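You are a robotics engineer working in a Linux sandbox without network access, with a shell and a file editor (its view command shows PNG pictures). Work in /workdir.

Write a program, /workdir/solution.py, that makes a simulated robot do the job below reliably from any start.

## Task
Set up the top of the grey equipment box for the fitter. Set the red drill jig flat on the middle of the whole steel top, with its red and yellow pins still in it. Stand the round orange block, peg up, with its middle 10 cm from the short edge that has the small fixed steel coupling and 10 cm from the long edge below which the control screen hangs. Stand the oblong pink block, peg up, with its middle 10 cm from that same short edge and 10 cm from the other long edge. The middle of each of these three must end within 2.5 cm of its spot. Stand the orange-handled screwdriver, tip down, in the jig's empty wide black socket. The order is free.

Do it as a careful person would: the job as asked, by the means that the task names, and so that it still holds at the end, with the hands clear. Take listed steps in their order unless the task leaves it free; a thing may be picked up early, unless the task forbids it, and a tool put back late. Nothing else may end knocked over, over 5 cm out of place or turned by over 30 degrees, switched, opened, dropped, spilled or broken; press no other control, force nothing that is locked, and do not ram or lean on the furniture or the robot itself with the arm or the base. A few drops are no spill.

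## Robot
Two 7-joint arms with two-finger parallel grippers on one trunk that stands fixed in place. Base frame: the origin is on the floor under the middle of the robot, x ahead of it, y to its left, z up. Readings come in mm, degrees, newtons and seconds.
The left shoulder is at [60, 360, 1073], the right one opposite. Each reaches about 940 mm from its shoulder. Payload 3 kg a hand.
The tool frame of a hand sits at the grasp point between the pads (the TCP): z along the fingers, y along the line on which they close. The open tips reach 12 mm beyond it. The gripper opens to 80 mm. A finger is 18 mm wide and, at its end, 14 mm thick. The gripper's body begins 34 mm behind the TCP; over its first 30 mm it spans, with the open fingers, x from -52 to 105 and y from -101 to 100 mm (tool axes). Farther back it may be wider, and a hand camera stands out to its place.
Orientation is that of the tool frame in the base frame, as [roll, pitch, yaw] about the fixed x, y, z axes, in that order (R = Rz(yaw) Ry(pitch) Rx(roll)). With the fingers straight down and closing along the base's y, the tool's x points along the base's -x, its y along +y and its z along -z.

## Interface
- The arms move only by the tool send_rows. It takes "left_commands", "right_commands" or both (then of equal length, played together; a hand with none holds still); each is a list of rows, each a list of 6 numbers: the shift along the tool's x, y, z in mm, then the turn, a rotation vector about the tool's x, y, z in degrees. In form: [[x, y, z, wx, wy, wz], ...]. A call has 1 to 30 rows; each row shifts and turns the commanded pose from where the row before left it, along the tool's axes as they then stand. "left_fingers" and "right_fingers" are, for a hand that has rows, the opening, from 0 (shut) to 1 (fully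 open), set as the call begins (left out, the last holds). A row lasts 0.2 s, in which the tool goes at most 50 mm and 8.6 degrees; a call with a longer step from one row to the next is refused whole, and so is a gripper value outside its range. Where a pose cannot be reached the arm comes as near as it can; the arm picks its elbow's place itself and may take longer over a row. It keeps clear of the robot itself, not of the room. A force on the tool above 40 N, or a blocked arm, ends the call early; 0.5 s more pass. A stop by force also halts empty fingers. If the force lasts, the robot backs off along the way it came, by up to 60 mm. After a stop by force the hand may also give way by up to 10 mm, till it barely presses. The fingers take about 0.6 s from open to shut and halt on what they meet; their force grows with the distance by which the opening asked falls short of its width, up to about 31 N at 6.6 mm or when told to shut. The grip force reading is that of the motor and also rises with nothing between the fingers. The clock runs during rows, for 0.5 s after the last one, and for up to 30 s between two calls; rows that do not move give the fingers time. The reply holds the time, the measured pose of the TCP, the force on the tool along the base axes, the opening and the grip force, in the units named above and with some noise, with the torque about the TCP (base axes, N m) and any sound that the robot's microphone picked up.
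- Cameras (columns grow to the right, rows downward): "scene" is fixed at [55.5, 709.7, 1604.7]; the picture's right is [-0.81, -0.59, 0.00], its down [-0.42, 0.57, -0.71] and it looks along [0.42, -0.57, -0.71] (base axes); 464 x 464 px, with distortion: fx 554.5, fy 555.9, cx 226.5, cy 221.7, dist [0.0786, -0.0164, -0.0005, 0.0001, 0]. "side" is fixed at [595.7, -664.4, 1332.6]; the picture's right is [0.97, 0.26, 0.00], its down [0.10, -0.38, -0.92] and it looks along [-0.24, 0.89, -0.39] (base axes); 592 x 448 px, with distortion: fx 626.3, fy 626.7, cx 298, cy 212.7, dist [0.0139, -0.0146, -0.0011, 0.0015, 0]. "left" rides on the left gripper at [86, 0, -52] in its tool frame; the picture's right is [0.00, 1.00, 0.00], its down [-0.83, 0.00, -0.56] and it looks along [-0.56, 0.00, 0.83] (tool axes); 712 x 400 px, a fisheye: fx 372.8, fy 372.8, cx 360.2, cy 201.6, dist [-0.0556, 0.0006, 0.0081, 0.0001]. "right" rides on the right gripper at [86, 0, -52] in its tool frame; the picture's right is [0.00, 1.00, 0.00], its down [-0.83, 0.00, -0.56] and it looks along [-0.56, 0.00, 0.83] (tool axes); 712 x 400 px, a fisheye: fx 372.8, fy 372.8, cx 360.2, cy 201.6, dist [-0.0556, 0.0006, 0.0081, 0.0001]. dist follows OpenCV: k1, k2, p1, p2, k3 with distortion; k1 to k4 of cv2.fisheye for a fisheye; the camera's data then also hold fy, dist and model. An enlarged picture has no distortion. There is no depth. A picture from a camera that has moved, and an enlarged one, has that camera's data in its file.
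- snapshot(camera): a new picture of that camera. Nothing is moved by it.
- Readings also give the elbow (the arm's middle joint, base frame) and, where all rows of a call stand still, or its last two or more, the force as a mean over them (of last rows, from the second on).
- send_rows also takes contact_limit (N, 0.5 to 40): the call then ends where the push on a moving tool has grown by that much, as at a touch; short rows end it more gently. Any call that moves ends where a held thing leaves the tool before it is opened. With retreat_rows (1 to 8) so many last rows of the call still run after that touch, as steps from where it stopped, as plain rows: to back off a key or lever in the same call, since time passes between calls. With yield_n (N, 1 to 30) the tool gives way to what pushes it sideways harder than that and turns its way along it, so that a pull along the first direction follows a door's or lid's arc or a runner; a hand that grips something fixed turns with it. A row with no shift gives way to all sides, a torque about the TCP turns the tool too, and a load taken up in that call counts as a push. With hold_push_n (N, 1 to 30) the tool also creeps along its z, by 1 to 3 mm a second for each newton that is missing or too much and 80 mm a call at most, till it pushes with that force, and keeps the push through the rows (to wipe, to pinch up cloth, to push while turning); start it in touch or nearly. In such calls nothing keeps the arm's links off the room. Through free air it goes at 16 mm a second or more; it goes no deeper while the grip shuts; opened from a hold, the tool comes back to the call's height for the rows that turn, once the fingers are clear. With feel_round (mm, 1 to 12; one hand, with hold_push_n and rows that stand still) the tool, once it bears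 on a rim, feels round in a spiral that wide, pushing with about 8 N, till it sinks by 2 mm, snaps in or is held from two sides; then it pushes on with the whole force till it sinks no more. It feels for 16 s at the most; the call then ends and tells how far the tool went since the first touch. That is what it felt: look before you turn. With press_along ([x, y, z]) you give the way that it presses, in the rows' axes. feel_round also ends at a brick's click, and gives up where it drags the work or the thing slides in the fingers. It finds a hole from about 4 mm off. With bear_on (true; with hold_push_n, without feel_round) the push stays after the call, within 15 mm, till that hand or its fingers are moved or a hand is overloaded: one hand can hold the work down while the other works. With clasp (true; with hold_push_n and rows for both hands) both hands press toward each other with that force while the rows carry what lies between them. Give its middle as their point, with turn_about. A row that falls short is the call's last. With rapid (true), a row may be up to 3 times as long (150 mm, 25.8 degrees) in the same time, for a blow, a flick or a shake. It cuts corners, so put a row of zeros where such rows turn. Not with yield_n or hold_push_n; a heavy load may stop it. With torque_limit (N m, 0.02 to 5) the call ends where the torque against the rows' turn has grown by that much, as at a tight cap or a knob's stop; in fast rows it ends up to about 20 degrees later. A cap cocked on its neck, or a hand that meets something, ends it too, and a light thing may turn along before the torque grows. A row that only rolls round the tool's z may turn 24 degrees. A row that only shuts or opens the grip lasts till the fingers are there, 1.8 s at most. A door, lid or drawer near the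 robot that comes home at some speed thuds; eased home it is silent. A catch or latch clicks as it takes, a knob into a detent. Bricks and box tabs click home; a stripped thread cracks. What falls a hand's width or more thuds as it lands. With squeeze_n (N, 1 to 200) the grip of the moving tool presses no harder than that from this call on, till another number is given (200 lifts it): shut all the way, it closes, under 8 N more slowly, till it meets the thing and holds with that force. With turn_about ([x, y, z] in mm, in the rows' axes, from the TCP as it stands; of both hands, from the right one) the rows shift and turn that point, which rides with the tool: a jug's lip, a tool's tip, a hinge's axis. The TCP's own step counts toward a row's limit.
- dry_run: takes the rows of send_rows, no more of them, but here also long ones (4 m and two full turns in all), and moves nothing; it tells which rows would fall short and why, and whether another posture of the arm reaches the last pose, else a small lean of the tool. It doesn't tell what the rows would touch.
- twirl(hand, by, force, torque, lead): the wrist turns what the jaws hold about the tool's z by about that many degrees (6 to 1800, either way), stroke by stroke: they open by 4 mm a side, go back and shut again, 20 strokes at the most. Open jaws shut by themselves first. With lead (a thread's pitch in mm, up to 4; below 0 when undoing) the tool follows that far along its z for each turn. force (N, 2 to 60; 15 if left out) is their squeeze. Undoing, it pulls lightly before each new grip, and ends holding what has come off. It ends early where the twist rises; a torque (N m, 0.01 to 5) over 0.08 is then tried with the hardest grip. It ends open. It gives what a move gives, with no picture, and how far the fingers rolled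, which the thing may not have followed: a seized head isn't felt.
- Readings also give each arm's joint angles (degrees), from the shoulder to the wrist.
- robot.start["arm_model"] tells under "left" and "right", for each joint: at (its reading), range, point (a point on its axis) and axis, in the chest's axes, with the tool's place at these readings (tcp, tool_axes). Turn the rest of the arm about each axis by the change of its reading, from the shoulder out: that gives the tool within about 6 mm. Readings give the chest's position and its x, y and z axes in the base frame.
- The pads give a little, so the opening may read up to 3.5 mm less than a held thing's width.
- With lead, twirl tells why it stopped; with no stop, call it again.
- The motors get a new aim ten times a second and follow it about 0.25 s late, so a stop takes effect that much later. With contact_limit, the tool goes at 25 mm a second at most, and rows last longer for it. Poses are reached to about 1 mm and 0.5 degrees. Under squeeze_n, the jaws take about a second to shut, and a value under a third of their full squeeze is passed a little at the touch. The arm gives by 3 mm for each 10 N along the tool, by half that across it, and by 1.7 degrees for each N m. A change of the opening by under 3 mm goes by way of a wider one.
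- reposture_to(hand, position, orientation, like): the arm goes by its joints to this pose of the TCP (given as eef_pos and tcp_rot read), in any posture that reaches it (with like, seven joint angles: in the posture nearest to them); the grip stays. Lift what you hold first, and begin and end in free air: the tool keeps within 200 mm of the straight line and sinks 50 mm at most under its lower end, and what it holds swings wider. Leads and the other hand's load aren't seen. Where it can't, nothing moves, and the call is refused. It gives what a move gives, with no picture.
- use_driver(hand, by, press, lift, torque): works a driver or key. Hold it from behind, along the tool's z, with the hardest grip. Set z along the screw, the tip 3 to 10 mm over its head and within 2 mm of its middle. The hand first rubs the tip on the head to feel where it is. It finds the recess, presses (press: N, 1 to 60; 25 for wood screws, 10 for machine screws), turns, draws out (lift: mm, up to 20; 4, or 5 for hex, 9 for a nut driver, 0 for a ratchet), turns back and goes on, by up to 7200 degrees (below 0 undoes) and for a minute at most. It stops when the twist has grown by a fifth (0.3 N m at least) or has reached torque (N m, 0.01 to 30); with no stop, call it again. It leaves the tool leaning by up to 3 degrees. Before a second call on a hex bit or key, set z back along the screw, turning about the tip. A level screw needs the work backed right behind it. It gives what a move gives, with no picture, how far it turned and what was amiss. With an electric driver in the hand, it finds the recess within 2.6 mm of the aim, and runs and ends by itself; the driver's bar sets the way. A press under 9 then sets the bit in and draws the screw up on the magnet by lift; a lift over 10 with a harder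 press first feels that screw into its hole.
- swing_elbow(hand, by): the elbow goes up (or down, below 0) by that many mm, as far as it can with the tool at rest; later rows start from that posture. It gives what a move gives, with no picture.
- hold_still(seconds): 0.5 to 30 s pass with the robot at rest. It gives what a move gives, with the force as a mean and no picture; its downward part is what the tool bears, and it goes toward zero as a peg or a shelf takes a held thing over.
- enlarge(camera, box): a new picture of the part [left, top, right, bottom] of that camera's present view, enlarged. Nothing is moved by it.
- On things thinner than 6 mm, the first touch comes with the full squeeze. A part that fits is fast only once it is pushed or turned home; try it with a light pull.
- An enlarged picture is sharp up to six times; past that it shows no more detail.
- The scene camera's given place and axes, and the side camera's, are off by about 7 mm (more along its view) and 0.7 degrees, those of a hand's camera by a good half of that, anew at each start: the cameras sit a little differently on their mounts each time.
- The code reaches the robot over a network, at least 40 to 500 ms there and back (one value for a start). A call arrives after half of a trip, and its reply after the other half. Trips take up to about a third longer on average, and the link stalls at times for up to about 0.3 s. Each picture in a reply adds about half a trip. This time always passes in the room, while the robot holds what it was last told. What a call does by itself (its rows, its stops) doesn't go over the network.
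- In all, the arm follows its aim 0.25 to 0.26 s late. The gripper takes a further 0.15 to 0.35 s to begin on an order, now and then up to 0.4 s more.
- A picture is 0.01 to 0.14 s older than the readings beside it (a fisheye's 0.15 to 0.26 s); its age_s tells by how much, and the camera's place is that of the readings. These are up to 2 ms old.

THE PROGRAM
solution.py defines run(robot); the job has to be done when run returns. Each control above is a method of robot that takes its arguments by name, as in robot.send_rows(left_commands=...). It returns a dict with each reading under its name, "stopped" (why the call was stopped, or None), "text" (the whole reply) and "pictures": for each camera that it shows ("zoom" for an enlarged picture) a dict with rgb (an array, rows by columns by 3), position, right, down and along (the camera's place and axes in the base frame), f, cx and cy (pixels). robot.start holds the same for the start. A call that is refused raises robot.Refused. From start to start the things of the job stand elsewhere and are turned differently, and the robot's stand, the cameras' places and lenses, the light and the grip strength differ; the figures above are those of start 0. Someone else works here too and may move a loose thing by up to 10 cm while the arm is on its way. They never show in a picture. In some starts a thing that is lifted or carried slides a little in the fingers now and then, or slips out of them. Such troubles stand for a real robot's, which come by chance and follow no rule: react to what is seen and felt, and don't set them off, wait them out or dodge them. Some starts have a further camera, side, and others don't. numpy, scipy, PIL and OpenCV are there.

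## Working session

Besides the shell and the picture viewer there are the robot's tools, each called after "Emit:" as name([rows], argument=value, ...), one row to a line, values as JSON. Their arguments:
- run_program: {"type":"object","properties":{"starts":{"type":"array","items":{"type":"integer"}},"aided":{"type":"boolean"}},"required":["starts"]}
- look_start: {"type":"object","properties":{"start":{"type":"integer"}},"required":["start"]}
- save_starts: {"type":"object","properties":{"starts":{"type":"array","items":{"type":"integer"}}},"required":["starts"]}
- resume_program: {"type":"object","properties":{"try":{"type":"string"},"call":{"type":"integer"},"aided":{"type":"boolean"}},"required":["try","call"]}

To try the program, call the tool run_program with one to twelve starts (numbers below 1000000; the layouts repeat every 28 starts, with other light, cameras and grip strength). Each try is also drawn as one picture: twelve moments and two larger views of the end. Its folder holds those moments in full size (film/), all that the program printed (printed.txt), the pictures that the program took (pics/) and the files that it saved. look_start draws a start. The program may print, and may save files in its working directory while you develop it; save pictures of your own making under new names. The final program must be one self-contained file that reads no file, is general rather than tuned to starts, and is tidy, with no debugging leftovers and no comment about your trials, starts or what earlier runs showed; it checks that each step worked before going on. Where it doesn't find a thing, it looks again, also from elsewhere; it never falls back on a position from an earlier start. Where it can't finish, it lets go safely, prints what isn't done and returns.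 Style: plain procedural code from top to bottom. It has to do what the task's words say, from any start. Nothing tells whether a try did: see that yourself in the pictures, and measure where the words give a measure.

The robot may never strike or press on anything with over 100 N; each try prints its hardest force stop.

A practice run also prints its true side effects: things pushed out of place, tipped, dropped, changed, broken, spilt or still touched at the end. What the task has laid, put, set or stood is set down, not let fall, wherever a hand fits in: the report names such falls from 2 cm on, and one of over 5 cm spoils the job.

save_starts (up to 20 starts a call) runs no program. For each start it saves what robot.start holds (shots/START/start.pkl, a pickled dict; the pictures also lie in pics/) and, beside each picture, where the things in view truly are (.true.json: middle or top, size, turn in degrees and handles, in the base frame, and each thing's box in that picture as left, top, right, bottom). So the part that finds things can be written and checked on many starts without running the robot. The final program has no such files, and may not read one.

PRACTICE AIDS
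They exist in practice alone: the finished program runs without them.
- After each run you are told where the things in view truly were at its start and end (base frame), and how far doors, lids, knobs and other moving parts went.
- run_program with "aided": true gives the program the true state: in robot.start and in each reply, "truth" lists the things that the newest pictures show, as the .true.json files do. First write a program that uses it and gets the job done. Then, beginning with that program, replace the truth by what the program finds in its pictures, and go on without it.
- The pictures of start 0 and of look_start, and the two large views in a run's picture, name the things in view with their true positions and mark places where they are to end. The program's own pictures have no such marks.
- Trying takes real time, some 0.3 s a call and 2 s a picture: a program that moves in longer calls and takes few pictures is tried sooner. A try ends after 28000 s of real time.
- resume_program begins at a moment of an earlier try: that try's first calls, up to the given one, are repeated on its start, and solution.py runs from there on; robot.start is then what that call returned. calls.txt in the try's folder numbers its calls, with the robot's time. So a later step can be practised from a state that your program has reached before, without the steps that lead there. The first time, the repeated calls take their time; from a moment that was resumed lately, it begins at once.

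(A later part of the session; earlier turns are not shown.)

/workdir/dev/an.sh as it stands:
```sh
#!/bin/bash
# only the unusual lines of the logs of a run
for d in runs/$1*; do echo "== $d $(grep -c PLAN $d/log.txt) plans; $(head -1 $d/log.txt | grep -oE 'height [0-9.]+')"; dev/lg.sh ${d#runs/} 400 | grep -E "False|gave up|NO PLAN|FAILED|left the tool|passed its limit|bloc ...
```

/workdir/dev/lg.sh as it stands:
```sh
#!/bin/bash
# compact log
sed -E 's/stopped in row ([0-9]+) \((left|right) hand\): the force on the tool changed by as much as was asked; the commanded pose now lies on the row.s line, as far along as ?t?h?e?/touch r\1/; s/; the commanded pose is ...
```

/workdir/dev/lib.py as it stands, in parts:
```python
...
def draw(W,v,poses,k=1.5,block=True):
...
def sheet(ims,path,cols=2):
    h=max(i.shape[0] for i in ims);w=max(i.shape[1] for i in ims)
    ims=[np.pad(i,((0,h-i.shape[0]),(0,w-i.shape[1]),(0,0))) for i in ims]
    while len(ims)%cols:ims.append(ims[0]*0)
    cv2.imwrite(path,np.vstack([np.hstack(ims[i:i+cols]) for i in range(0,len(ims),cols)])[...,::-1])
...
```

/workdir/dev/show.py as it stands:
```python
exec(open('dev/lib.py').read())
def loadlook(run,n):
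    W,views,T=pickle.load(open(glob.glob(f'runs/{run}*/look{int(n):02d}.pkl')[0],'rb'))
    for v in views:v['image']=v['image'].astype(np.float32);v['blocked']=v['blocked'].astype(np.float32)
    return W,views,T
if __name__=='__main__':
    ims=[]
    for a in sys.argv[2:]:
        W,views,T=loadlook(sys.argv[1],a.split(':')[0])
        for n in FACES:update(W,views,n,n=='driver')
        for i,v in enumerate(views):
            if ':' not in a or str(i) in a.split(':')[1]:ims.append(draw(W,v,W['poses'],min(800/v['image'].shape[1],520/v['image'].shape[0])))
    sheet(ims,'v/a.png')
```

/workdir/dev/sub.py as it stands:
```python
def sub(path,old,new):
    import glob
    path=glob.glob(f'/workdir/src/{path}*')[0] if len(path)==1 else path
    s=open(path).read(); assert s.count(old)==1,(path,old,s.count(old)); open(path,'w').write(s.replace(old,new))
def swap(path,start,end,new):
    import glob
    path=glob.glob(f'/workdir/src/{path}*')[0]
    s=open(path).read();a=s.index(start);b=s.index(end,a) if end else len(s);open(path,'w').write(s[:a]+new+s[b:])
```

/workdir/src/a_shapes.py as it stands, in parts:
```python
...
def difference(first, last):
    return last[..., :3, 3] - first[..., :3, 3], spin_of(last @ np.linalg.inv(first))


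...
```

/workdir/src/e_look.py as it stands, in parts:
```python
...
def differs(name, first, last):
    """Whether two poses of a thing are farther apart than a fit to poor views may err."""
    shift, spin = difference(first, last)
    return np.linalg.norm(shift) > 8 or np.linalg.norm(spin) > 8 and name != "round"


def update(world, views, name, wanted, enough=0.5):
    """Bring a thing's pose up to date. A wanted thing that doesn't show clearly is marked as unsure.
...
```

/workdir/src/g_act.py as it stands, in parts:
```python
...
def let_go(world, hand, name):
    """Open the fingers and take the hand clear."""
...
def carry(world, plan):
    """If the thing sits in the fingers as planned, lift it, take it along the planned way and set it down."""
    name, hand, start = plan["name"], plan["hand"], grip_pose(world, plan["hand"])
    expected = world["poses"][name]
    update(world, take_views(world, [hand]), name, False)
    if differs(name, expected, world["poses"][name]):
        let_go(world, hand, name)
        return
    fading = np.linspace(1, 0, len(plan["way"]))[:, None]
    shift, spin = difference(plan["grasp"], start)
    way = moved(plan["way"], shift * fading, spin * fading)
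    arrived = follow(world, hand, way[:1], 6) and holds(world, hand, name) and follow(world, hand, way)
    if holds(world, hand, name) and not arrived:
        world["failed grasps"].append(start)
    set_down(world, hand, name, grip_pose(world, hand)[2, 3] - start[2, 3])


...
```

Emit:
run_program(starts=[141,142,143,145,147,150,155,164], aided=true)

```text
start 141: the program ran to its end; ended at 258 s after 185 calls; force stops 0; side effects: none; picture: runs/016_start141/film.png
truly, at the start (base frame, mm): drill jig middle [664.0, 393.0, 887.0], turned 0.0 degrees; equipment box top top [554.0, 293.0, 866.0], turned 0.0 degrees; round locating nest middle [380.0, 613.0, 907.0], turned 0.0 degrees; oblong locating nest middle [719.0, 618.0, 907.0], turned 1.0 degrees; torque driver middle [404.0, 343.0, 879.0], turned 0.0 degrees; jig's bush socket top [664.0, 458.0, 867.0], turned 0.0 degrees; coupling dust cap middle [550.0, 38.0, 909.0], turned 0.0 degrees; sealed kit pack middle [545.0, 608.0, 906.0], turned 1.0 degrees; sealed kit pack middle [543.0, 608.0, 879.0], turned 0.0 degrees; yellow locating pin middle [664.0, 393.0, 911.0], turned 0.0 degrees; pendant power switch middle [311.0, 403.0, 795.0], turned to 90.0 degrees (shut 0.0, open 90.0); red locating pin middle [664.0, 328.0, 919.0], turned 0.0 degrees
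truly, at the end (base frame, mm): drill jig middle [555.0, 345.0, 887.0], turned 0.0 degrees; equipment box top top [554.0, 293.0, 866.0], turned 0.0 degrees; round locating nest middle [429.0, 102.0, 907.0], turned 0.0 degrees; oblong locating nest middle [680.0, 101.0, 907.0], turned 1.0 degrees; torque driver middle [555.0, 409.0, 951.0], turned -40.0 degrees; jig's bush socket top [555.0, 410.0, 867.0], turned 0.0 degrees; sealed kit pack middle [545.0, 608.0, 906.0], turned 1.0 degrees; sealed kit pack middle [543.0, 608.0, 879.0], turned 0.0 degrees; yellow locating pin middle [555.0, 345.0, 911.0], turned -40.0 degrees
truly, parts that move: pendant power switch turns from 0 (shut) to 90 (open) degrees: 90 at the start, 90 to 90 on the way, 90 at the end; pendant stop button slides from 0 (shut) to 5 (open) mm: 0 at the start, 0 to 0 on the way, 0 at the end; emergency stop button slides from 0 (shut) to 6 (open) mm: 0 at the start, 0 to 0 on the way, 0 at the end; antenna turns from 0 (shut) to 180 (open) degrees: 0 at the start, 0 to 0 on the way, 0 at the end; blue reset button slides from 0 (shut) to 3 (open) mm: -0 at the start, -0 to -0 on the way, -0 at the end; equipment box isolator turns from 0 (shut) to 90 (open) degrees: 90 at the start, 90 to 90 on the way, 90 at the end; equipment box door turns from 0 (shut) to 110 (open) degrees: 0 at the start, 0 to 0 on the way, 0 at the end
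Done: all four things are in their places.

start 142: the program ran to its end; ended at 407 s after 247 calls; force stops 0; side effects: none; picture: runs/016_start142/film.png
truly, at the start (base frame, mm): drill jig middle [664.0, 77.0, 887.0], turned 0.0 degrees; equipment box top top [554.0, -23.0, 866.0], turned 0.0 degrees; round locating nest middle [380.0, 297.0, 907.0], turned 0.0 degrees; oblong locating nest middle [719.0, 302.0, 907.0], turned 1.0 degrees; torque driver middle [404.0, 27.0, 879.0], turned 0.0 degrees; jig's bush socket top [664.0, 142.0, 867.0], turned 0.0 degrees; sealed kit pack middle [545.0, 292.0, 906.0], turned 1.0 degrees; coupling dust cap middle [550.0, -278.0, 909.0], turned 0.0 degrees; sealed kit pack middle [543.0, 292.0, 879.0], turned 0.0 degrees; red locating pin middle [664.0, 12.0, 919.0], turned 0.0 degrees; yellow locating pin middle [664.0, 77.0, 911.0], turned 0.0 degrees
truly, at the end (base frame, mm): drill jig middle [552.0, 28.0, 887.0], turned 1.0 degrees; equipment box top top [554.0, -23.0, 866.0], turned 0.0 degrees; round locating nest middle [429.0, -214.0, 907.0], turned 0.0 degrees; oblong locating nest middle [678.0, -216.0, 907.0], turned 91.0 degrees; torque driver middle [552.0, 80.0, 949.0], turned -38.0 degrees; jig's bush socket top [552.0, 93.0, 867.0], turned 1.0 degrees; coupling dust cap middle [550.0, -278.0, 909.0], turned 0.0 degrees; sealed kit pack middle [545.0, 292.0, 906.0], turned 1.0 degrees; sealed kit pack middle [543.0, 292.0, 879.0], turned 0.0 degrees
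truly, parts that move: pendant power switch turns from 0 (shut) to 90 (open) degrees: 90 at the start, 90 to 90 on the way, 90 at the end; pendant stop button slides from 0 (shut) to 5 (open) mm: 0 at the start, 0 to 0 on the way, 0 at the end; equipment box isolator turns from 0 (shut) to 90 (open) degrees: 90 at the start, 90 to 90 on the way, 90 at the end; equipment box door turns from 0 (shut) to 110 (open) degrees: 0 at the start, 0 to 0 on the way, 0 at the end; antenna turns from 0 (shut) to 180 (open) degrees: 0 at the start, 0 to 0 on the way, 0 at the end; emergency stop button slides from 0 (shut) to 6 (open) mm: 0 at the start, 0 to 0 on the way, 0 at the end; blue reset button slides from 0 (shut) to 3 (open) mm: -0 at the start, -0 to -0 on the way, -0 at the end
Done: all four things are in their places.

start 143: the program ran to its end; ended at 306 s after 205 calls; force stops 0; side effects: none; picture: runs/016_start143/film.png
truly, at the start (base frame, mm): drill jig middle [614.0, 66.0, 887.0], turned 0.0 degrees; equipment box top top [504.0, -34.0, 866.0], turned 0.0 degrees; round locating nest middle [330.0, 286.0, 907.0], turned 0.0 degrees; oblong locating nest middle [669.0, 291.0, 907.0], turned 1.0 degrees; torque driver middle [354.0, 16.0, 879.0], turned 0.0 degrees; jig's bush socket top [614.0, 131.0, 867.0], turned 0.0 degrees; sealed kit pack middle [495.0, 281.0, 906.0], turned 1.0 degrees; red locating pin middle [614.0, 1.0, 919.0], turned 0.0 degrees; sealed kit pack middle [493.0, 281.0, 879.0], turned 0.0 degrees; coupling dust cap middle [500.0, -289.0, 909.0], turned 0.0 degrees; yellow locating pin middle [614.0, 66.0, 911.0], turned 0.0 degrees
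truly, at the end (base frame, mm): drill jig middle [503.0, 14.0, 887.0], turned -1.0 degrees; equipment box top top [504.0, -34.0, 866.0], turned 0.0 degrees; round locating nest middle [380.0, -228.0, 907.0], turned 0.0 degrees; oblong locating nest middle [630.0, -229.0, 907.0], turned 1.0 degrees; torque driver middle [504.0, 74.0, 951.0], turned -39.0 degrees; jig's bush socket top [504.0, 79.0, 867.0], turned -1.0 degrees; coupling dust cap middle [500.0, -289.0, 909.0], turned 0.0 degrees; sealed kit pack middle [495.0, 281.0, 906.0], turned 1.0 degrees; sealed kit pack middle [493.0, 281.0, 879.0], turned 0.0 degrees
truly, parts that move: pendant power switch turns from 0 (shut) to 90 (open) degrees: 90 at the start, 90 to 90 on the way, 90 at the end; pendant stop button slides from 0 (shut) to 5 (open) mm: 0 at the start, 0 to 0 on the way, 0 at the end; antenna turns from 0 (shut) to 180 (open) degrees: 0 at the start, 0 to 0 on the way, 0 at the end; emergency stop button slides from 0 (shut) to 6 (open) mm: 0 at the start, 0 to 0 on the way, 0 at the end; blue reset button slides from 0 (shut) to 3 (open) mm: -0 at the start, -0 to -0 on the way, -0 at the end; equipment box isolator turns from 0 (shut) to 90 (open) degrees: 90 at the start, 90 to 90 on the way, 90 at the end; equipment box door turns from 0 (shut) to 110 (open) degrees: 0 at the start, 0 to 0 on the way, 0 at the end
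Done: all four things are in their places.

start 145: the program ran to its end; ended at 268 s after 185 calls; force stops 0; side effects: none; picture: runs/016_start145/film.png
truly, at the start (base frame, mm): drill jig middle [728.0, 140.0, 887.0], turned 0.0 degrees; equipment box top top [618.0, 40.0, 866.0], turned 0.0 degrees; round locating nest middle [444.0, 360.0, 907.0], turned 0.0 degrees; oblong locating nest middle [783.0, 365.0, 907.0], turned 1.0 degrees; torque driver middle [468.0, 90.0, 879.0], turned 0.0 degrees; jig's bush socket top [728.0, 205.0, 867.0], turned 0.0 degrees; sealed kit pack middle [609.0, 355.0, 906.0], turned 1.0 degrees; coupling dust cap middle [614.0, -215.0, 909.0], turned 0.0 degrees; sealed kit pack middle [607.0, 355.0, 879.0], turned 0.0 degrees; yellow locating pin middle [728.0, 140.0, 911.0], turned 0.0 degrees; red locating pin middle [728.0, 75.0, 919.0], turned 0.0 degrees; pendant power switch middle [375.0, 150.0, 795.0], turned to 90.0 degrees (shut 0.0, open 90.0); pendant stop button middle [375.0, -30.0, 803.0], slid to 0.0 (shut 0.0, open 5.0)
truly, at the end (base frame, mm): drill jig middle [618.0, 92.0, 887.0], turned 0.0 degrees; equipment box top top [618.0, 40.0, 866.0], turned 0.0 degrees; round locating nest middle [492.0, -153.0, 907.0], turned 0.0 degrees; oblong locating nest middle [744.0, -153.0, 907.0], turned -29.0 degrees; torque driver middle [619.0, 155.0, 951.0], turned 0.0 degrees; jig's bush socket top [619.0, 157.0, 867.0], turned 0.0 degrees; coupling dust cap middle [614.0, -215.0, 909.0], turned 0.0 degrees; sealed kit pack middle [609.0, 355.0, 906.0], turned 1.0 degrees
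truly, parts that move: pendant power switch turns from 0 (shut) to 90 (open) degrees: 90 at the start, 90 to 90 on the way, 90 at the end; pendant stop button slides from 0 (shut) to 5 (open) mm: 0 at the start, 0 to 0 on the way, 0 at the end; antenna turns from 0 (shut) to 180 (open) degrees: 0 at the start, 0 to 0 on the way, 0 at the end; emergency stop button slides from 0 (shut) to 6 (open) mm: 0 at the start, 0 to 0 on the way, 0 at the end; blue reset button slides from 0 (shut) to 3 (open) mm: -0 at the start, -0 to -0 on the way, -0 at the end; equipment box isolator turns from 0 (shut) to 90 (open) degrees: 90 at the start, 90 to 90 on the way, 90 at the end; equipment box door turns from 0 (shut) to 110 (open) degrees: 0 at the start, 0 to 0 on the way, 0 at the end
Done: all four things are in their places.

start 147: the program ran to its end; ended at 281 s after 176 calls; force stops 0; side effects: none; picture: runs/016_start147/film.png
truly, at the start (base frame, mm): drill jig middle [599.0, 140.0, 887.0], turned 0.0 degrees; equipment box top top [489.0, 40.0, 866.0], turned 0.0 degrees; round locating nest middle [315.0, 360.0, 907.0], turned 0.0 degrees; oblong locating nest middle [654.0, 365.0, 907.0], turned 1.0 degrees; torque driver middle [339.0, 90.0, 879.0], turned 0.0 degrees; jig's bush socket top [599.0, 205.0, 867.0], turned 0.0 degrees; sealed kit pack middle [480.0, 355.0, 906.0], turned 1.0 degrees; sealed kit pack middle [478.0, 355.0, 879.0], turned 0.0 degrees; coupling dust cap middle [485.0, -215.0, 909.0], turned 0.0 degrees; red locating pin middle [599.0, 75.0, 919.0], turned 0.0 degrees; yellow locating pin middle [599.0, 140.0, 911.0], turned 0.0 degrees
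truly, at the end (base frame, mm): drill jig middle [488.0, 92.0, 887.0], turned 0.0 degrees; equipment box top top [489.0, 40.0, 866.0], turned 0.0 degrees; round locating nest middle [363.0, -149.0, 907.0], turned 0.0 degrees; oblong locating nest middle [617.0, -152.0, 907.0], turned 2.0 degrees; torque driver middle [494.0, 156.0, 951.0], turned 80.0 degrees; jig's bush socket top [488.0, 157.0, 867.0], turned 0.0 degrees; coupling dust cap middle [485.0, -215.0, 909.0], turned 0.0 degrees; sealed kit pack middle [480.0, 355.0, 906.0], turned 1.0 degrees; sealed kit pack middle [478.0, 355.0, 879.0], turned 0.0 degrees
truly, parts that move: pendant power switch turns from 0 (shut) to 90 (open) degrees: 90 at the start, 90 to 90 on the way, 90 at the end; pendant stop button slides from 0 (shut) to 5 (open) mm: 0 at the start, 0 to 0 on the way, 0 at the end; equipment box isolator turns from 0 (shut) to 90 (open) degrees: 90 at the start, 90 to 90 on the way, 90 at the end; equipment box door turns from 0 (shut) to 110 (open) degrees: 0 at the start, 0 to 0 on the way, 0 at the end; antenna turns from 0 (shut) to 180 (open) degrees: 0 at the start, 0 to 0 on the way, 0 at the end; emergency stop button slides from 0 (shut) to 6 (open) mm: 0 at the start, 0 to 0 on the way, 0 at the end
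Done: all four things are in their places.

start 150: the program ran to its end; ended at 240 s after 176 calls; force stops 0; side effects: none; picture: runs/016_start150/film.png
truly, at the start (base frame, mm): drill jig middle [664.0, 106.0, 887.0], turned 0.0 degrees; equipment box top top [554.0, 6.0, 866.0], turned 0.0 degrees; round locating nest middle [380.0, 326.0, 907.0], turned 0.0 degrees; oblong locating nest middle [719.0, 331.0, 907.0], turned 1.0 degrees; torque driver middle [404.0, 56.0, 879.0], turned 0.0 degrees; jig's bush socket top [664.0, 171.0, 867.0], turned 0.0 degrees; sealed kit pack middle [545.0, 321.0, 906.0], turned 1.0 degrees; sealed kit pack middle [543.0, 321.0, 879.0], turned 0.0 degrees; coupling dust cap middle [550.0, -249.0, 909.0], turned 0.0 degrees; red locating pin middle [664.0, 41.0, 919.0], turned 0.0 degrees; yellow locating pin middle [664.0, 106.0, 911.0], turned 0.0 degrees; pendant stop button middle [311.0, -64.0, 803.0], slid to 0.0 (shut 0.0, open 5.0)
truly, at the end (base frame, mm): drill jig middle [556.0, 55.0, 887.0], turned 0.0 degrees; equipment box top top [554.0, 6.0, 866.0], turned 0.0 degrees; round locating nest middle [429.0, -189.0, 907.0], turned 0.0 degrees; oblong locating nest middle [680.0, -183.0, 907.0], turned -29.0 degrees; torque driver middle [558.0, 119.0, 951.0], turned 23.0 degrees; jig's bush socket top [556.0, 120.0, 867.0], turned 0.0 degrees; coupling dust cap middle [550.0, -249.0, 909.0], turned 0.0 degrees; sealed kit pack middle [545.0, 321.0, 906.0], turned 1.0 degrees; sealed kit pack middle [543.0, 321.0, 879.0], turned 0.0 degrees
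truly, parts that move: pendant stop button slides from 0 (shut) to 5 (open) mm: 0 at the start, 0 to 0 on the way, 0 at the end; pendant power switch turns from 0 (shut) to 90 (open) degrees: 90 at the start, 90 to 90 on the way, 90 at the end; antenna turns from 0 (shut) to 180 (open) degrees: 0 at the start, 0 to 0 on the way, 0 at the end; emergency stop button slides from 0 (shut) to 6 (open) mm: 0 at the start, 0 to 0 on the way, 0 at the end; blue reset button slides from 0 (shut) to 3 (open) mm: -0 at the start, -0 to -0 on the way, -0 at the end; equipment box isolator turns from 0 (shut) to 90 (open) degrees: 90 at the start, 90 to 90 on the way, 90 at the end; equipment box door turns from 0 (shut) to 110 (open) degrees: 0 at the start, 0 to 0 on the way, 0 at the end
Done: all four things are in their places.

start 155: the program ran to its end; ended at 296 s after 184 calls; force stops 0; side effects: none; picture: runs/016_start155/film.png
truly, at the start (base frame, mm): drill jig middle [664.0, 220.0, 887.0], turned 0.0 degrees; equipment box top top [554.0, 120.0, 866.0], turned 0.0 degrees; round locating nest middle [380.0, 440.0, 907.0], turned 0.0 degrees; oblong locating nest middle [719.0, 445.0, 907.0], turned 1.0 degrees; torque driver middle [404.0, 170.0, 879.0], turned 0.0 degrees; jig's bush socket top [664.0, 285.0, 867.0], turned 0.0 degrees; coupling dust cap middle [550.0, -135.0, 909.0], turned 0.0 degrees; sealed kit pack middle [545.0, 435.0, 906.0], turned 1.0 degrees; sealed kit pack middle [543.0, 435.0, 879.0], turned 0.0 degrees; red locating pin middle [664.0, 155.0, 919.0], turned 0.0 degrees; yellow locating pin middle [664.0, 220.0, 911.0], turned 0.0 degrees; pendant stop button middle [311.0, 50.0, 803.0], slid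 to 0.0 (shut 0.0, open 5.0); pendant power switch middle [311.0, 230.0, 795.0], turned to 90.0 degrees (shut 0.0, open 90.0); emergency stop button middle [687.0, -197.0, 749.0], slid to 0.0 (shut 0.0, open 6.0); antenna middle [553.0, -187.0, 700.0], turned to 0.0 degrees (shut 0.0, open 180.0)
truly, at the end (base frame, mm): drill jig middle [555.0, 169.0, 887.0], turned 0.0 degrees; equipment box top top [554.0, 120.0, 866.0], turned 0.0 degrees; round locating nest middle [427.0, -75.0, 907.0], turned 1.0 degrees; oblong locating nest middle [680.0, -74.0, 907.0], turned 1.0 degrees; torque driver middle [557.0, 234.0, 951.0], turned 75.0 degrees; jig's bush socket top [555.0, 234.0, 867.0], turned 0.0 degrees; sealed kit pack middle [545.0, 435.0, 906.0], turned 1.0 degrees; sealed kit pack middle [543.0, 435.0, 879.0], turned 0.0 degrees
truly, parts that move: pendant stop button slides from 0 (shut) to 5 (open) mm: 0 at the start, 0 to 0 on the way, 0 at the end; pendant power switch turns from 0 (shut) to 90 (open) degrees: 90 at the start, 90 to 90 on the way, 90 at the end; emergency stop button slides from 0 (shut) to 6 (open) mm: 0 at the start, 0 to 0 on the way, 0 at the end; antenna turns from 0 (shut) to 180 (open) degrees: 0 at the start, 0 to 0 on the way, 0 at the end; equipment box isolator turns from 0 (shut) to 90 (open) degrees: 90 at the start, 90 to 90 on the way, 90 at the end; blue reset button slides from 0 (shut) to 3 (open) mm: -0 at the start, -0 to -0 on the way, -0 at the end; equipment box door turns from 0 (shut) to 110 (open) degrees: 0 at the start, 0 to 0 on the way, 0 at the end
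Done: all four things are in their places.

start 164: the program ran to its end; ended at 242 s after 161 calls; force stops 0; side effects: none; picture: runs/016_start164/film.png
truly, at the start (base frame, mm): drill jig middle [664.0, 366.0, 887.0], turned 0.0 degrees; equipment box top top [554.0, 266.0, 866.0], turned 0.0 degrees; round locating nest middle [380.0, 586.0, 907.0], turned 0.0 degrees; oblong locating nest middle [719.0, 591.0, 907.0], turned 1.0 degrees; torque driver middle [404.0, 316.0, 879.0], turned 0.0 degrees; jig's bush socket top [664.0, 431.0, 867.0], turned 0.0 degrees; coupling dust cap middle [550.0, 11.0, 909.0], turned 0.0 degrees; pendant stop button middle [311.0, 196.0, 803.0], slid to 0.0 (shut 0.0, open 5.0); sealed kit pack middle [545.0, 581.0, 906.0], turned 1.0 degrees; sealed kit pack middle [543.0, 581.0, 879.0], turned 0.0 degrees; yellow locating pin middle [664.0, 366.0, 911.0], turned 0.0 degrees; pendant power switch middle [311.0, 376.0, 795.0], turned to 90.0 degrees (shut 0.0, open 90.0); red locating pin middle [664.0, 301.0, 919.0], turned 0.0 degrees
truly, at the end (base frame, mm): drill jig middle [556.0, 317.0, 887.0], turned 0.0 degrees; equipment box top top [554.0, 266.0, 866.0], turned 0.0 degrees; round locating nest middle [430.0, 74.0, 907.0], turned 0.0 degrees; oblong locating nest middle [679.0, 73.0, 907.0], turned 2.0 degrees; torque driver middle [559.0, 382.0, 951.0], turned -40.0 degrees; jig's bush socket top [556.0, 382.0, 867.0], turned 0.0 degrees; sealed kit pack middle [545.0, 581.0, 906.0], turned 1.0 degrees; sealed kit pack middle [543.0, 581.0, 879.0], turned 0.0 degrees
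truly, parts that move: pendant stop button slides from 0 (shut) to 5 (open) mm: 0 at the start, 0 to 0 on the way, 0 at the end; pendant power switch turns from 0 (shut) to 90 (open) degrees: 90 at the start, 90 to 90 on the way, 90 at the end; emergency stop button slides from 0 (shut) to 6 (open) mm: 0 at the start, 0 to 0 on the way, 0 at the end; equipment box isolator turns from 0 (shut) to 90 (open) degrees: 90 at the start, 90 to 90 on the way, 90 at the end; blue reset button slides from 0 (shut) to 3 (open) mm: -0 at the start, -0 to -0 on the way, -0 at the end; antenna turns from 0 (shut) to 180 (open) degrees: 0 at the start, 0 to 0 on the way, 0 at the end; equipment box door turns from 0 (shut) to 110 (open) degrees: 0 at the start, 0 to 0 on the way, 0 at the end
Done: all four things are in their places.
```

```bash
cd /workdir; grep -c "no side" runs/016*/log.txt | paste - - - -; dev/an.sh 016 170; ls runs/016_start141/pics | head -5; ls runs/016_start141/pics | grep -c true; dev/lg.sh 016_start141 140 | sed -n '9,18p;26,60p' | cut -c1-140
```

```text
runs/016_start141/log.txt:1	runs/016_start142/log.txt:0	runs/016_start143/log.txt:1	runs/016_start145/log.txt:0
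runs/016_start147/log.txt:0	runs/016_start150/log.txt:0	runs/016_start155/log.txt:1	runs/016_start164/log.txt:0
== runs/016_start141 5 plans; 
[124s/175] stop left stopped in row 7 (left hand): the held thing left the tool[595.4 368.6 926. ] [-0.5, -0.2, 1.3] [0.01, -0.02, 0.0] 0.1
== runs/016_start142 10 plans; height 865.9
[194s/279] pick gave up
[237s/330] pick gave up
[282s/371] pick gave up
== runs/016_start143 4 plans; 
== runs/016_start145 4 plans; height 866.7
== runs/016_start147 4 plans; height 867.0
== runs/016_start150 4 plans; height 866.2
== runs/016_start155 5 plans; 
[141s/222] stop left stopped in row 8 (left hand): the held thing left the tool[555.7 168.5 923.7] [0.4, 0.4, 0.2] [-0.02, 0.0, -0.01] 0.0
== runs/016_start164 4 plans; height 866.2
000_left.json
000_left.png
000_right.json
000_right.png
000_scene.json
0
[94s/145] fingers left 80.0 -> 80.1 0.1 [-0.8, -0.3, -1.1]
[97s/151] look 12 ['round'] True jig:0.81/62 oblong:0.62/16 round:0.85/144 driver:0.72/68 packs:0.60/15 | jig [-0.3 -0.8] oblong [0.8 -0.9] 
[97s/152] PLAN jig left h-135 t0 at[663.7 392.2 909.8] c22 lift9 turn-0 to[553.2 344.8]
[106s/161] look 13 ['jig'] True jig:0.92/343 oblong:0.17/2 round:0.72/26 driver:0.83/55 packs:0.77/33 | jig [0.1 -0.5] oblong [0.8 -0.9] rou
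[117s/168] reach True [0.3 0.2 -0.3] [-0.1 0. 0.2]
[119s/169] fingers left 0 -> 27.1 24.0 [-1.1, -0.1, -0.1]
[120s/172] gripcheck 14 jig [0. 0. 0.] [-0. 0. 0.] ['0.87/264'] jig [0.1 -0.5]
[122s/173] follow True left [0.2 0.6 5.6] [-0.1 -0.2 0. ] [-2.7, 20.9, -0.2, 114.9, -0.2, 44.4, -137.8] 
[124s/175] stop left stopped in row 7 (left hand): the held thing left the tool[595.4 368.6 926. ] [-0.5, -0.2, 1.3] [0.01, -0.02, 0.0] 0.1
[125s/176] fingers left 46.0 -> 46.3 0.1 [-0.7, -0.2, 0.2]
[155s/211] fingers left 50.9 -> 51.1 0.0 [0.2, 0.6, 0.2]
[158s/217] look 18 ['jig'] True jig:0.97/343 oblong:0.55/12 round:0.81/63 driver:0.90/119 packs:0.55/12 | jig [-0.2 -0.7] oblong [0.8 -0.9] 
[158s/217] PLAN oblong left h1 t0 at[719.8 617.1 914.5] c15 lift9 turn-0 to[678.2 100.8]
[165s/225] look 19 ['oblong'] True jig:0.71/56 oblong:0.85/153 round:0.72/26 driver:0.73/34 packs:0.76/32 | jig [-0.2 -0.7] oblong [-0.2 -0.
[176s/233] reach True [-0.3 0.2 -0.5] [0. -0.1 -0.2]
[177s/235] fingers left 0 -> 70.2 23.1 [0.9, -0.2, 0.4]
[178s/239] gripcheck 20 oblong [0. 0. 0.] [0. -0. -0.] ['0.75/55'] oblong [-0.1 -0.9]
[188s/256] stop left touch r2 [678.4 100.7 924.2] [0.5, -0.6, 0.4] [0.01, 0.05, -0.01] 70.1
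[189s/257] fingers left 80.0 -> 80.1 0.2 [-0.2, -0.3, -0.1]
[193s/267] look 21 ['oblong'] True jig:0.85/75 oblong:0.95/188 round:0.72/26 driver:0.73/34 packs:0.77/33 | jig [-0.2 -0.7] oblong [-0.9 -1.
[193s/270] plan_stand 37
[193s/270] PLAN driver left h-90 t-27 at[403.6 319.4 884.2] c37 az-130 lev27 camDN
[202s/295] look 22 ['driver'] True jig:0.95/240 oblong:0.76/31 round:0.72/26 driver:0.86/218 packs:0.58/14 | jig [-0.2 -0.7] oblong [-0.9 -1
[215s/305] reach True [-0.3 -0.3 0.8] [-0.4 0.2 0.2]
[216s/307] fingers left 0 -> 29.9 24.4 [-0.7, -0.3, 2.5]
[217s/316] look 23 ['driver'] True jig:0.87/79 oblong:0.00/0 round:0.90/88 driver:0.82/178 packs:0.70/23 | jig [-0.2 -0.7] oblong [-0.9 -1.1
[217s/316] plan_stand 22
[224s/330] look 24 ['driver'] True jig:0.68/69 oblong:0.00/0 round:0.59/133>0.59/133 driver:0.79/296>0.79/296 packs:0.33/5 | jig [-0.2 -0.7]
[224s/330] tip [-150.9 -93.2 62.7] 0.12868942048851814
[224s/330] plan_stand 6
[231s/344] look 25 ['driver'] True jig:0.84/180 oblong:0.40/33>0.40/33 round:0.50/38>0.50/38 driver:0.78/309>0.79/310 packs:0.16/94>0.16/95 
[231s/344] tip [-1.4 -3. 58.7] 0.37614035454710937
[245s/356] stop left touch r9 [557.6 411.8 976.2] [0.4, 0.0, -0.4] [-0.02, 0.02, 0.0] 29.9
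[245s/356] seat True
[246s/358] fingers left 53.9 -> 53.4 0.0 [0.0, 0.1, 0.5]
[255s/367] look 26 ('round', 'jig', 'oblong', 'driver') True jig:0.93/170 oblong:0.90/88 round:0.81/53 driver:0.86/128 packs:0.81/236 | jig 
[255s/367] tip [0.1 -1.8 -1.4] 0.46356354253317644
[257s/370] END
```

```bash
cd /workdir; dev/lg.sh 016_start141 400 | sed -n '19,25p' | cut -c1-200; echo;  dev/lg.sh 016_start142 400 | grep -vE "gripcheck|plan_stand|reach True" | sed -n '14,44p' | sed -E 's/ \| .*(oblong \[[^]]*\]).*/ | \1/' | cut -c1-160; for d in runs/016*; do echo $d $(grep -c "touch r" <(dev/lg.sh ${d#runs/} | sed -n '/ tip /,$p')); done | paste - - - -
```

```text
[128s/182] look 15 ['jig'] True jig:0.02/338>0.94/220 oblong:0.17/2 round:0.71/25 driver:0.83/61 packs:0.64/18 | jig [-0.3 -0.6] oblong [0.8 -0.9] round [-0.4 -1.1] driver [-0.3 0.1 0.2] packs [3.1 0.
[128s/183] PLAN jig left h-45 t0 at[664.7 392.4 909.8] c22 lift9 turn-0 to[553.2 344.8]
[136s/191] look 16 ['jig'] True jig:0.97/339 oblong:0.50/10 round:0.72/26 driver:0.75/34 packs:0.70/23 | jig [-0.6 -0.6] oblong [0.8 -0.9] round [-0.4 -1.1] driver [-0.3 0.1 0.2] packs [3.1 0.1]
[145s/197] reach True [-0.2 0.5 0.1] [0.4 -0.1 0. ]
[146s/198] fingers left 0 -> 26.9 24.1 [-0.3, -0.9, 0.6]
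[147s/201] gripcheck 17 jig [0. 0. 0.] [-0. 0. 0.] ['0.92/264'] jig [0.4 -0.6]
[153s/209] stop left touch r10 [556.3 344.2 910.1] [0.4, 0.7, -9.0] [0.02, 0.01, 0.05] 26.9

[151s/210] fingers left 50.6 -> 51.1 0.0 [-0.7, 0.8, -0.1]
[155s/217] look 15 ['jig'] True jig:0.96/358 oblong:0.00/0 round:0.80/41 driver:0.88/119 packs:0.50/16 | oblong [-0.1 -0.1]
[155s/218] PLAN oblong left h-179 t20 at[720.1 301.9 914. ] c30 lift9 turn90 to[678. -213.1]
[163s/232] look 16 ['oblong'] True jig:0.84/158 oblong:0.94/163 round:0.76/64 driver:0.83/77 packs:0.94/208 | oblong [2.3 0.8]
[176s/245] fingers left 0 -> 69.9 28.2 [-1.1, 0.1, 1.1]
[179s/252] fingers left 80.0 -> 80.0 0.1 [1.2, 0.0, 0.3]
[182s/259] PLAN oblong left h-12 t20 at[730.3 309.2 918. ] c65 lift68 turn0 to[684.8 -215.6]
[194s/279] look 18 ['oblong'] True jig:0.85/63 oblong:0.78/137>0.85/141 round:0.80/40 driver:0.81/53 packs:0.76/44 | oblong [-2.2 -0. ]
[194s/279] pick gave up
[194s/280] PLAN oblong left h-179 t20 at[718.9 304. 914. ] c31 lift9 turn90 to[678. -213.1]
[205s/295] look 19 ['oblong'] True jig:0.83/158 oblong:0.94/159 round:0.75/62 driver:0.85/78 packs:0.92/208 | oblong [2. 0.6]
[219s/307] fingers left 0 -> 69.8 28.2 [0.5, 0.6, 0.2]
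[222s/312] fingers left 80.0 -> 80.0 0.0 [0.1, -0.4, 0.1]
[225s/318] PLAN oblong left h-12 t20 at[730. 310.1 918. ] c65 lift68 turn-0 to[684.8 -215.6]
[237s/330] look 21 ['oblong'] True jig:0.85/63 oblong:0.78/138>0.86/142 round:0.80/40 driver:0.81/53 packs:0.76/44 | oblong [-2.2 0. ]
[237s/330] pick gave up
[237s/331] PLAN oblong left h-179 t20 at[718.9 305. 914. ] c31 lift9 turn90 to[678. -213.1]
[248s/340] look 22 ['oblong'] True jig:0.83/159 oblong:0.93/164 round:0.75/61 driver:0.84/78 packs:0.94/208 | oblong [1.5 0.4]
[263s/349] fingers left 0 -> 70.2 28.5 [-0.3, -0.3, -0.4]
[266s/354] fingers left 80.0 -> 80.1 0.1 [0.1, -0.1, -0.1]
[268s/360] PLAN oblong left h-14 t20 at[730.7 311.7 918. ] c64 lift68 turn0 to[684.7 -215.9]
[282s/371] look 24 ['oblong'] True jig:0.85/64 oblong:0.76/138>0.89/121 round:0.80/40 driver:0.81/53 packs:0.76/44 | oblong [-2.3 1. ]
[282s/371] pick gave up
[282s/372] PLAN oblong left h-180 t20 at[718.8 306. 914. ] c31 lift9 turn90 to[678. -213.1]
[293s/381] look 25 ['oblong'] True jig:0.82/159 oblong:0.94/164 round:0.76/57 driver:0.85/79 packs:0.94/208 | oblong [1.7 1.1]
[307s/391] fingers left 0 -> 69.9 27.6 [-1.1, -0.6, 0.0]
[321s/409] stop left touch r8 [678. -215.3 914.2] [-0.8, -0.5, -2.6] [-0.05, -0.07, -0.02] 69.9
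[322s/411] fingers left 80.0 -> 79.9 0.0 [0.2, 0.0, 0.2]
[326s/416] look 27 ['oblong'] True jig:0.84/63 oblong:0.89/191 round:0.86/61 driver:0.81/53 packs:0.79/37 | oblong [0.6 1.1]
[326s/418] PLAN driver left h-90 t-20 at[403.8 4.3 884. ] c20 az-130 lev20 camDN
[336s/427] look 28 ['driver'] True jig:0.96/266 oblong:0.82/45 round:0.80/41 driver:0.94/230 packs:0.58/14 | oblong [0.6 1.1]
runs/016_start141 1	runs/016_start142 1	runs/016_start143 7	runs/016_start145 2
runs/016_start147 1	runs/016_start150 1	runs/016_start155 1	runs/016_start164 1
```

```bash
cd /workdir; export OMP_NUM_THREADS=1 OPENBLAS_NUM_THREADS=1; grep gripcheck runs/016_start142/log.txt | sed -E 's/ +/ /g'| cut -c1-200; dev/lg.sh 016_start143 400 | sed -n '/PLAN driver/,$p' | sed -E 's/ True .*(driver:[^ ]*).* \| (jig \[[^]]*\]).*(driver \[[^]]*\]( tilt[0-9]+)?).*/ \1 | \2 \3/' | cut -c1-130; cat > dev/t8.py <<'E'
exec(open('dev/show.py').read().split("if __name__")[0])
W,V,T=loadlook('016_start142',17);ims=[draw(W,V[0],W['poses'],1)]
update(W,V,'oblong',False);ims.append(draw(W,V[0],W['poses'],1))
sheet(ims,'v/a.png')
E
python dev/t8.py
```

```text
[102s/156] gripcheck 11 round [0. 0. 0.] [0. 0. 0.] ['0.85/71'] round [-1.6 0.5]
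[143s/199] gripcheck 14 jig [0. 0. 0.] [ 0. 0. -0.] ['0.90/273'] jig [1.8 1. ]
[177s/250] gripcheck 17 oblong [2.3 7.9 0. ] [ -0. -0. -12.] ['0.68/83'] oblong [3.6 6.6]
[221s/311] gripcheck 20 oblong [1.3 6.9 0. ] [ -0. 0. -11.9] ['0.72/86'] oblong [3.3 6.5]
[264s/352] gripcheck 23 oblong [2.5 8. 0. ] [ 0. 0. -14.3] ['0.70/83'] oblong [4. 8.4]
[308s/394] gripcheck 26 oblong [0. 0. 0.] [ 0. -0. 0.] ['0.69/79'] oblong [0.8 0. ]
[191s/272] PLAN driver left h-90 t-27 at[353.6 -7.5 884. ] c20 az-130 lev27 camDN
[201s/289] look 19 ['driver'] driver:0.94/228 | jig [-0. 2.2] driver [-0.8 1.4 0.1]
[215s/299] reach True [-0.3 -0.8 0.2] [-0.2 -0.2 0. ]
[217s/301] fingers left 0 -> 29.2 41.2 [0.6, -0.9, 0.0]
[218s/312] look 20 ['driver'] driver:0.88/110 | jig [-0. 2.2] driver [-1.1 2. 0.4]
[218s/312] plan_stand 9
[226s/327] look 21 ['driver'] driver:0.83/403 | jig [-0. 2.2] driver [-1. 1.5 1.1] tilt90
[226s/327] tip [-152.1 -88.6 62.4] 0.019370645362517144
[226s/328] plan_stand 6
[233s/339] look 22 ['driver'] driver:0.89/425 | jig [-0. 2.2] driver [-0.3 2.2 0.6] tilt90
[233s/339] tip [-2.6 1.9 58.8] 0.19920188878754436
[248s/351] stop left touch r6 [507.6 84.2 980.2] [0.0, -0.1, -0.8] [0.0, -0.03, -0.01] 29.2
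[249s/359] look 23 ['driver'] driver:0.88/315 | jig [-0. 2.2] driver [-0.5 3. 0.2] tilt90
[249s/359] tip [0.2 2.7 6.4] 0.23540306523023757
[257s/367] stop left touch r6 [508.1 83.4 980.1] [-0.3, 0.1, -0.4] [0.0, 0.01, 0.0] 29.2
[259s/375] look 24 ['driver'] driver:0.85/314 | jig [-0. 2.2] driver [-1.1 2.5 0.2] tilt90
[259s/375] tip [1.1 2.3 6.5] 0.16231747944697517
[267s/382] stop left touch r6 [508.1 85.7 980.3] [-0.6, -0.3, 0.0] [0.01, -0.01, -0.01] 29.2
[273s/389] stop left touch r6 [505.7 84.2 980.1] [-0.5, -0.7, 0.0] [-0.02, 0.03, 0.01] 29.2
[279s/396] stop left touch r7 [504.4 85.3 980.3] [0.7, 1.3, -0.1] [0.04, 0.05, -0.01] 29.2
[285s/403] stop left touch r7 [504.1 81.7 980.1] [0.2, -0.2, 0.2] [0.01, 0.04, -0.05] 29.2
[292s/410] stop left touch r10 [507.8 80.8 973.2] [0.1, 0.9, -0.1] [0.01, 0.04, -0.04] 29.2
[292s/410] seat True
[293s/412] fingers left 53.2 -> 53.6 0.0 [0.7, 0.1, -0.8]
[303s/423] look 25 ('round', 'jig', 'oblong', 'driver') driver:0.83/124 | jig [-0.6 -0.5] driver [-0.6 0.7 -0.2] tilt87
[303s/423] tip [0.1 2.6 -0.7] 4.350201233788865
[305s/426] END
```

View /workdir/v/a.png

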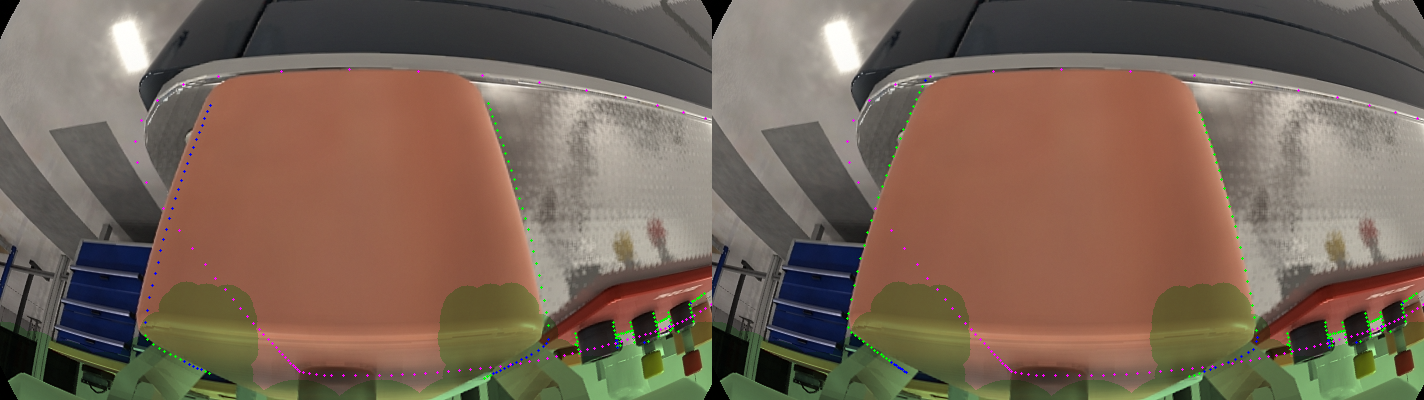

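```bash
cd /workdir; python - <<'E'
exec(open('dev/sub.py').read())
sub('g','''    if differs(name, expected, world["poses"][name]):
        let_go(world, hand, name)
        return
''','''    if np.linalg.norm(difference(expected, world["poses"][name])[0]) > 15:
        let_go(world, hand, name)
        return
    world["poses"][name] = expected
''')
E
awk 'length>118{print FILENAME":"FNR": "$0}' src/*.py | sed 's#src/##'; python -m pyflakes --version 2>&1 | head -1; python -m pycodestyle --version 2>&1 | head -1
```

```text
a_shapes.py:197:                 np.minimum.at(found[-1], near // points.shape[-2], box_distance(box_distance(x, y) - part["rounding"], z))
b_arms.py:56:         wish = np.radians(wish + 0.5 * (np.clip(joints, low + 25, high - 25) - joints))[..., None] * (step < steps - 5)
c_vision.py:106:         profile = sample(view["image"], pixels[:, None] + steps[:, None] * normal[:, None]) @ np.transpose(part["cue"])
c_vision.py:226:         score = cv2.filter2D(evidence, -1, face / face.sum() - 0.7 * ring / ring.sum(), borderType=cv2.BORDER_CONSTANT)
c_vision.py:291:             grid = ground_grid(placed(top, COUPLING + [aside, 15 * bool(aside), 0]), 14, world["height"] + 22 * (not aside), 2.0)
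d_move.py:114:     swings, tilts, farther = np.array(list(itertools.product(range(-90, 91, 15), range(-30, 31, 10), (1, 1.25, 1.5)))).T
e_look.py:51:         seeds += [moved(old, spin=grip_pose(world, world["holding"][0])[:3, 1] * angle) for angle in (-24, -12, 12, 24)]
f_plan.py:8:     "jig": {"opening": 46, "held": (24.3, 29.5), "weight": 12, "places": [(0, 0, 40.3, 0)], "turns": (0, -20, 20, -45, 45)},
f_plan.py:74:     place, headings, tilts = np.array(list(itertools.product(range(len(places)), headings, (0, -10, 10, -20, 20, -27, 27)))).T
f_plan.py:140:         grip, spot, turn = np.array(list(itertools.product(range(len(grasps)), range(len(spots)), GRIPS[name]["turns"]))).T
f_plan.py:151:             candidates += [(total, hand, grasps[grip[i]], spots[spot[i]] - pose[:3, 3], turn[i], joints[grip[i]], end_joints[i])
f_plan.py:161:                 plan = {"name": name, "hand": hand, "grasp": grasp, "joints": joints, "way": found[0], "cost": total + found[1]}
f_plan.py:178:     things = claims(world, name) + [(thing, goal(world, thing)) for thing in SPOTS if thing != name and thing in world["poses"]]
f_plan.py:183:     costs = crowding(distances) + np.maximum(reach - 760, 0) / 6 + np.maximum(80 - inside_top(world["top"], spots), 0) / 5
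f_plan.py:205:         places = np.vstack([np.linspace(raised, upright, 7), np.linspace(upright, hover + upward(extra), 7), hover, seated])
f_plan.py:208:             grip, first, second = np.array(list(itertools.product(range(len(grasps)), first_turns, range(-90, 91, 30)))).T
f_plan.py:218:                     angles[alive], least_room[alive] = new_angles, np.minimum(least_room[alive], np.where(smooth, room, -1))
f_plan.py:221:             totals = costs[grip] + 2 * strain(least_room) + 0.05 * (np.abs(first) + np.abs(second)) + 0.4 * (27 - level)
g_act.py:62:         follow(world, hand, [moved(grip_pose(world, hand), upward(-depth - 14))], 2, contact_limit=GRIPS[name]["weight"] + 3)
python3.13: No module named pyflakes
python3.13: No module named pycodestyle
```

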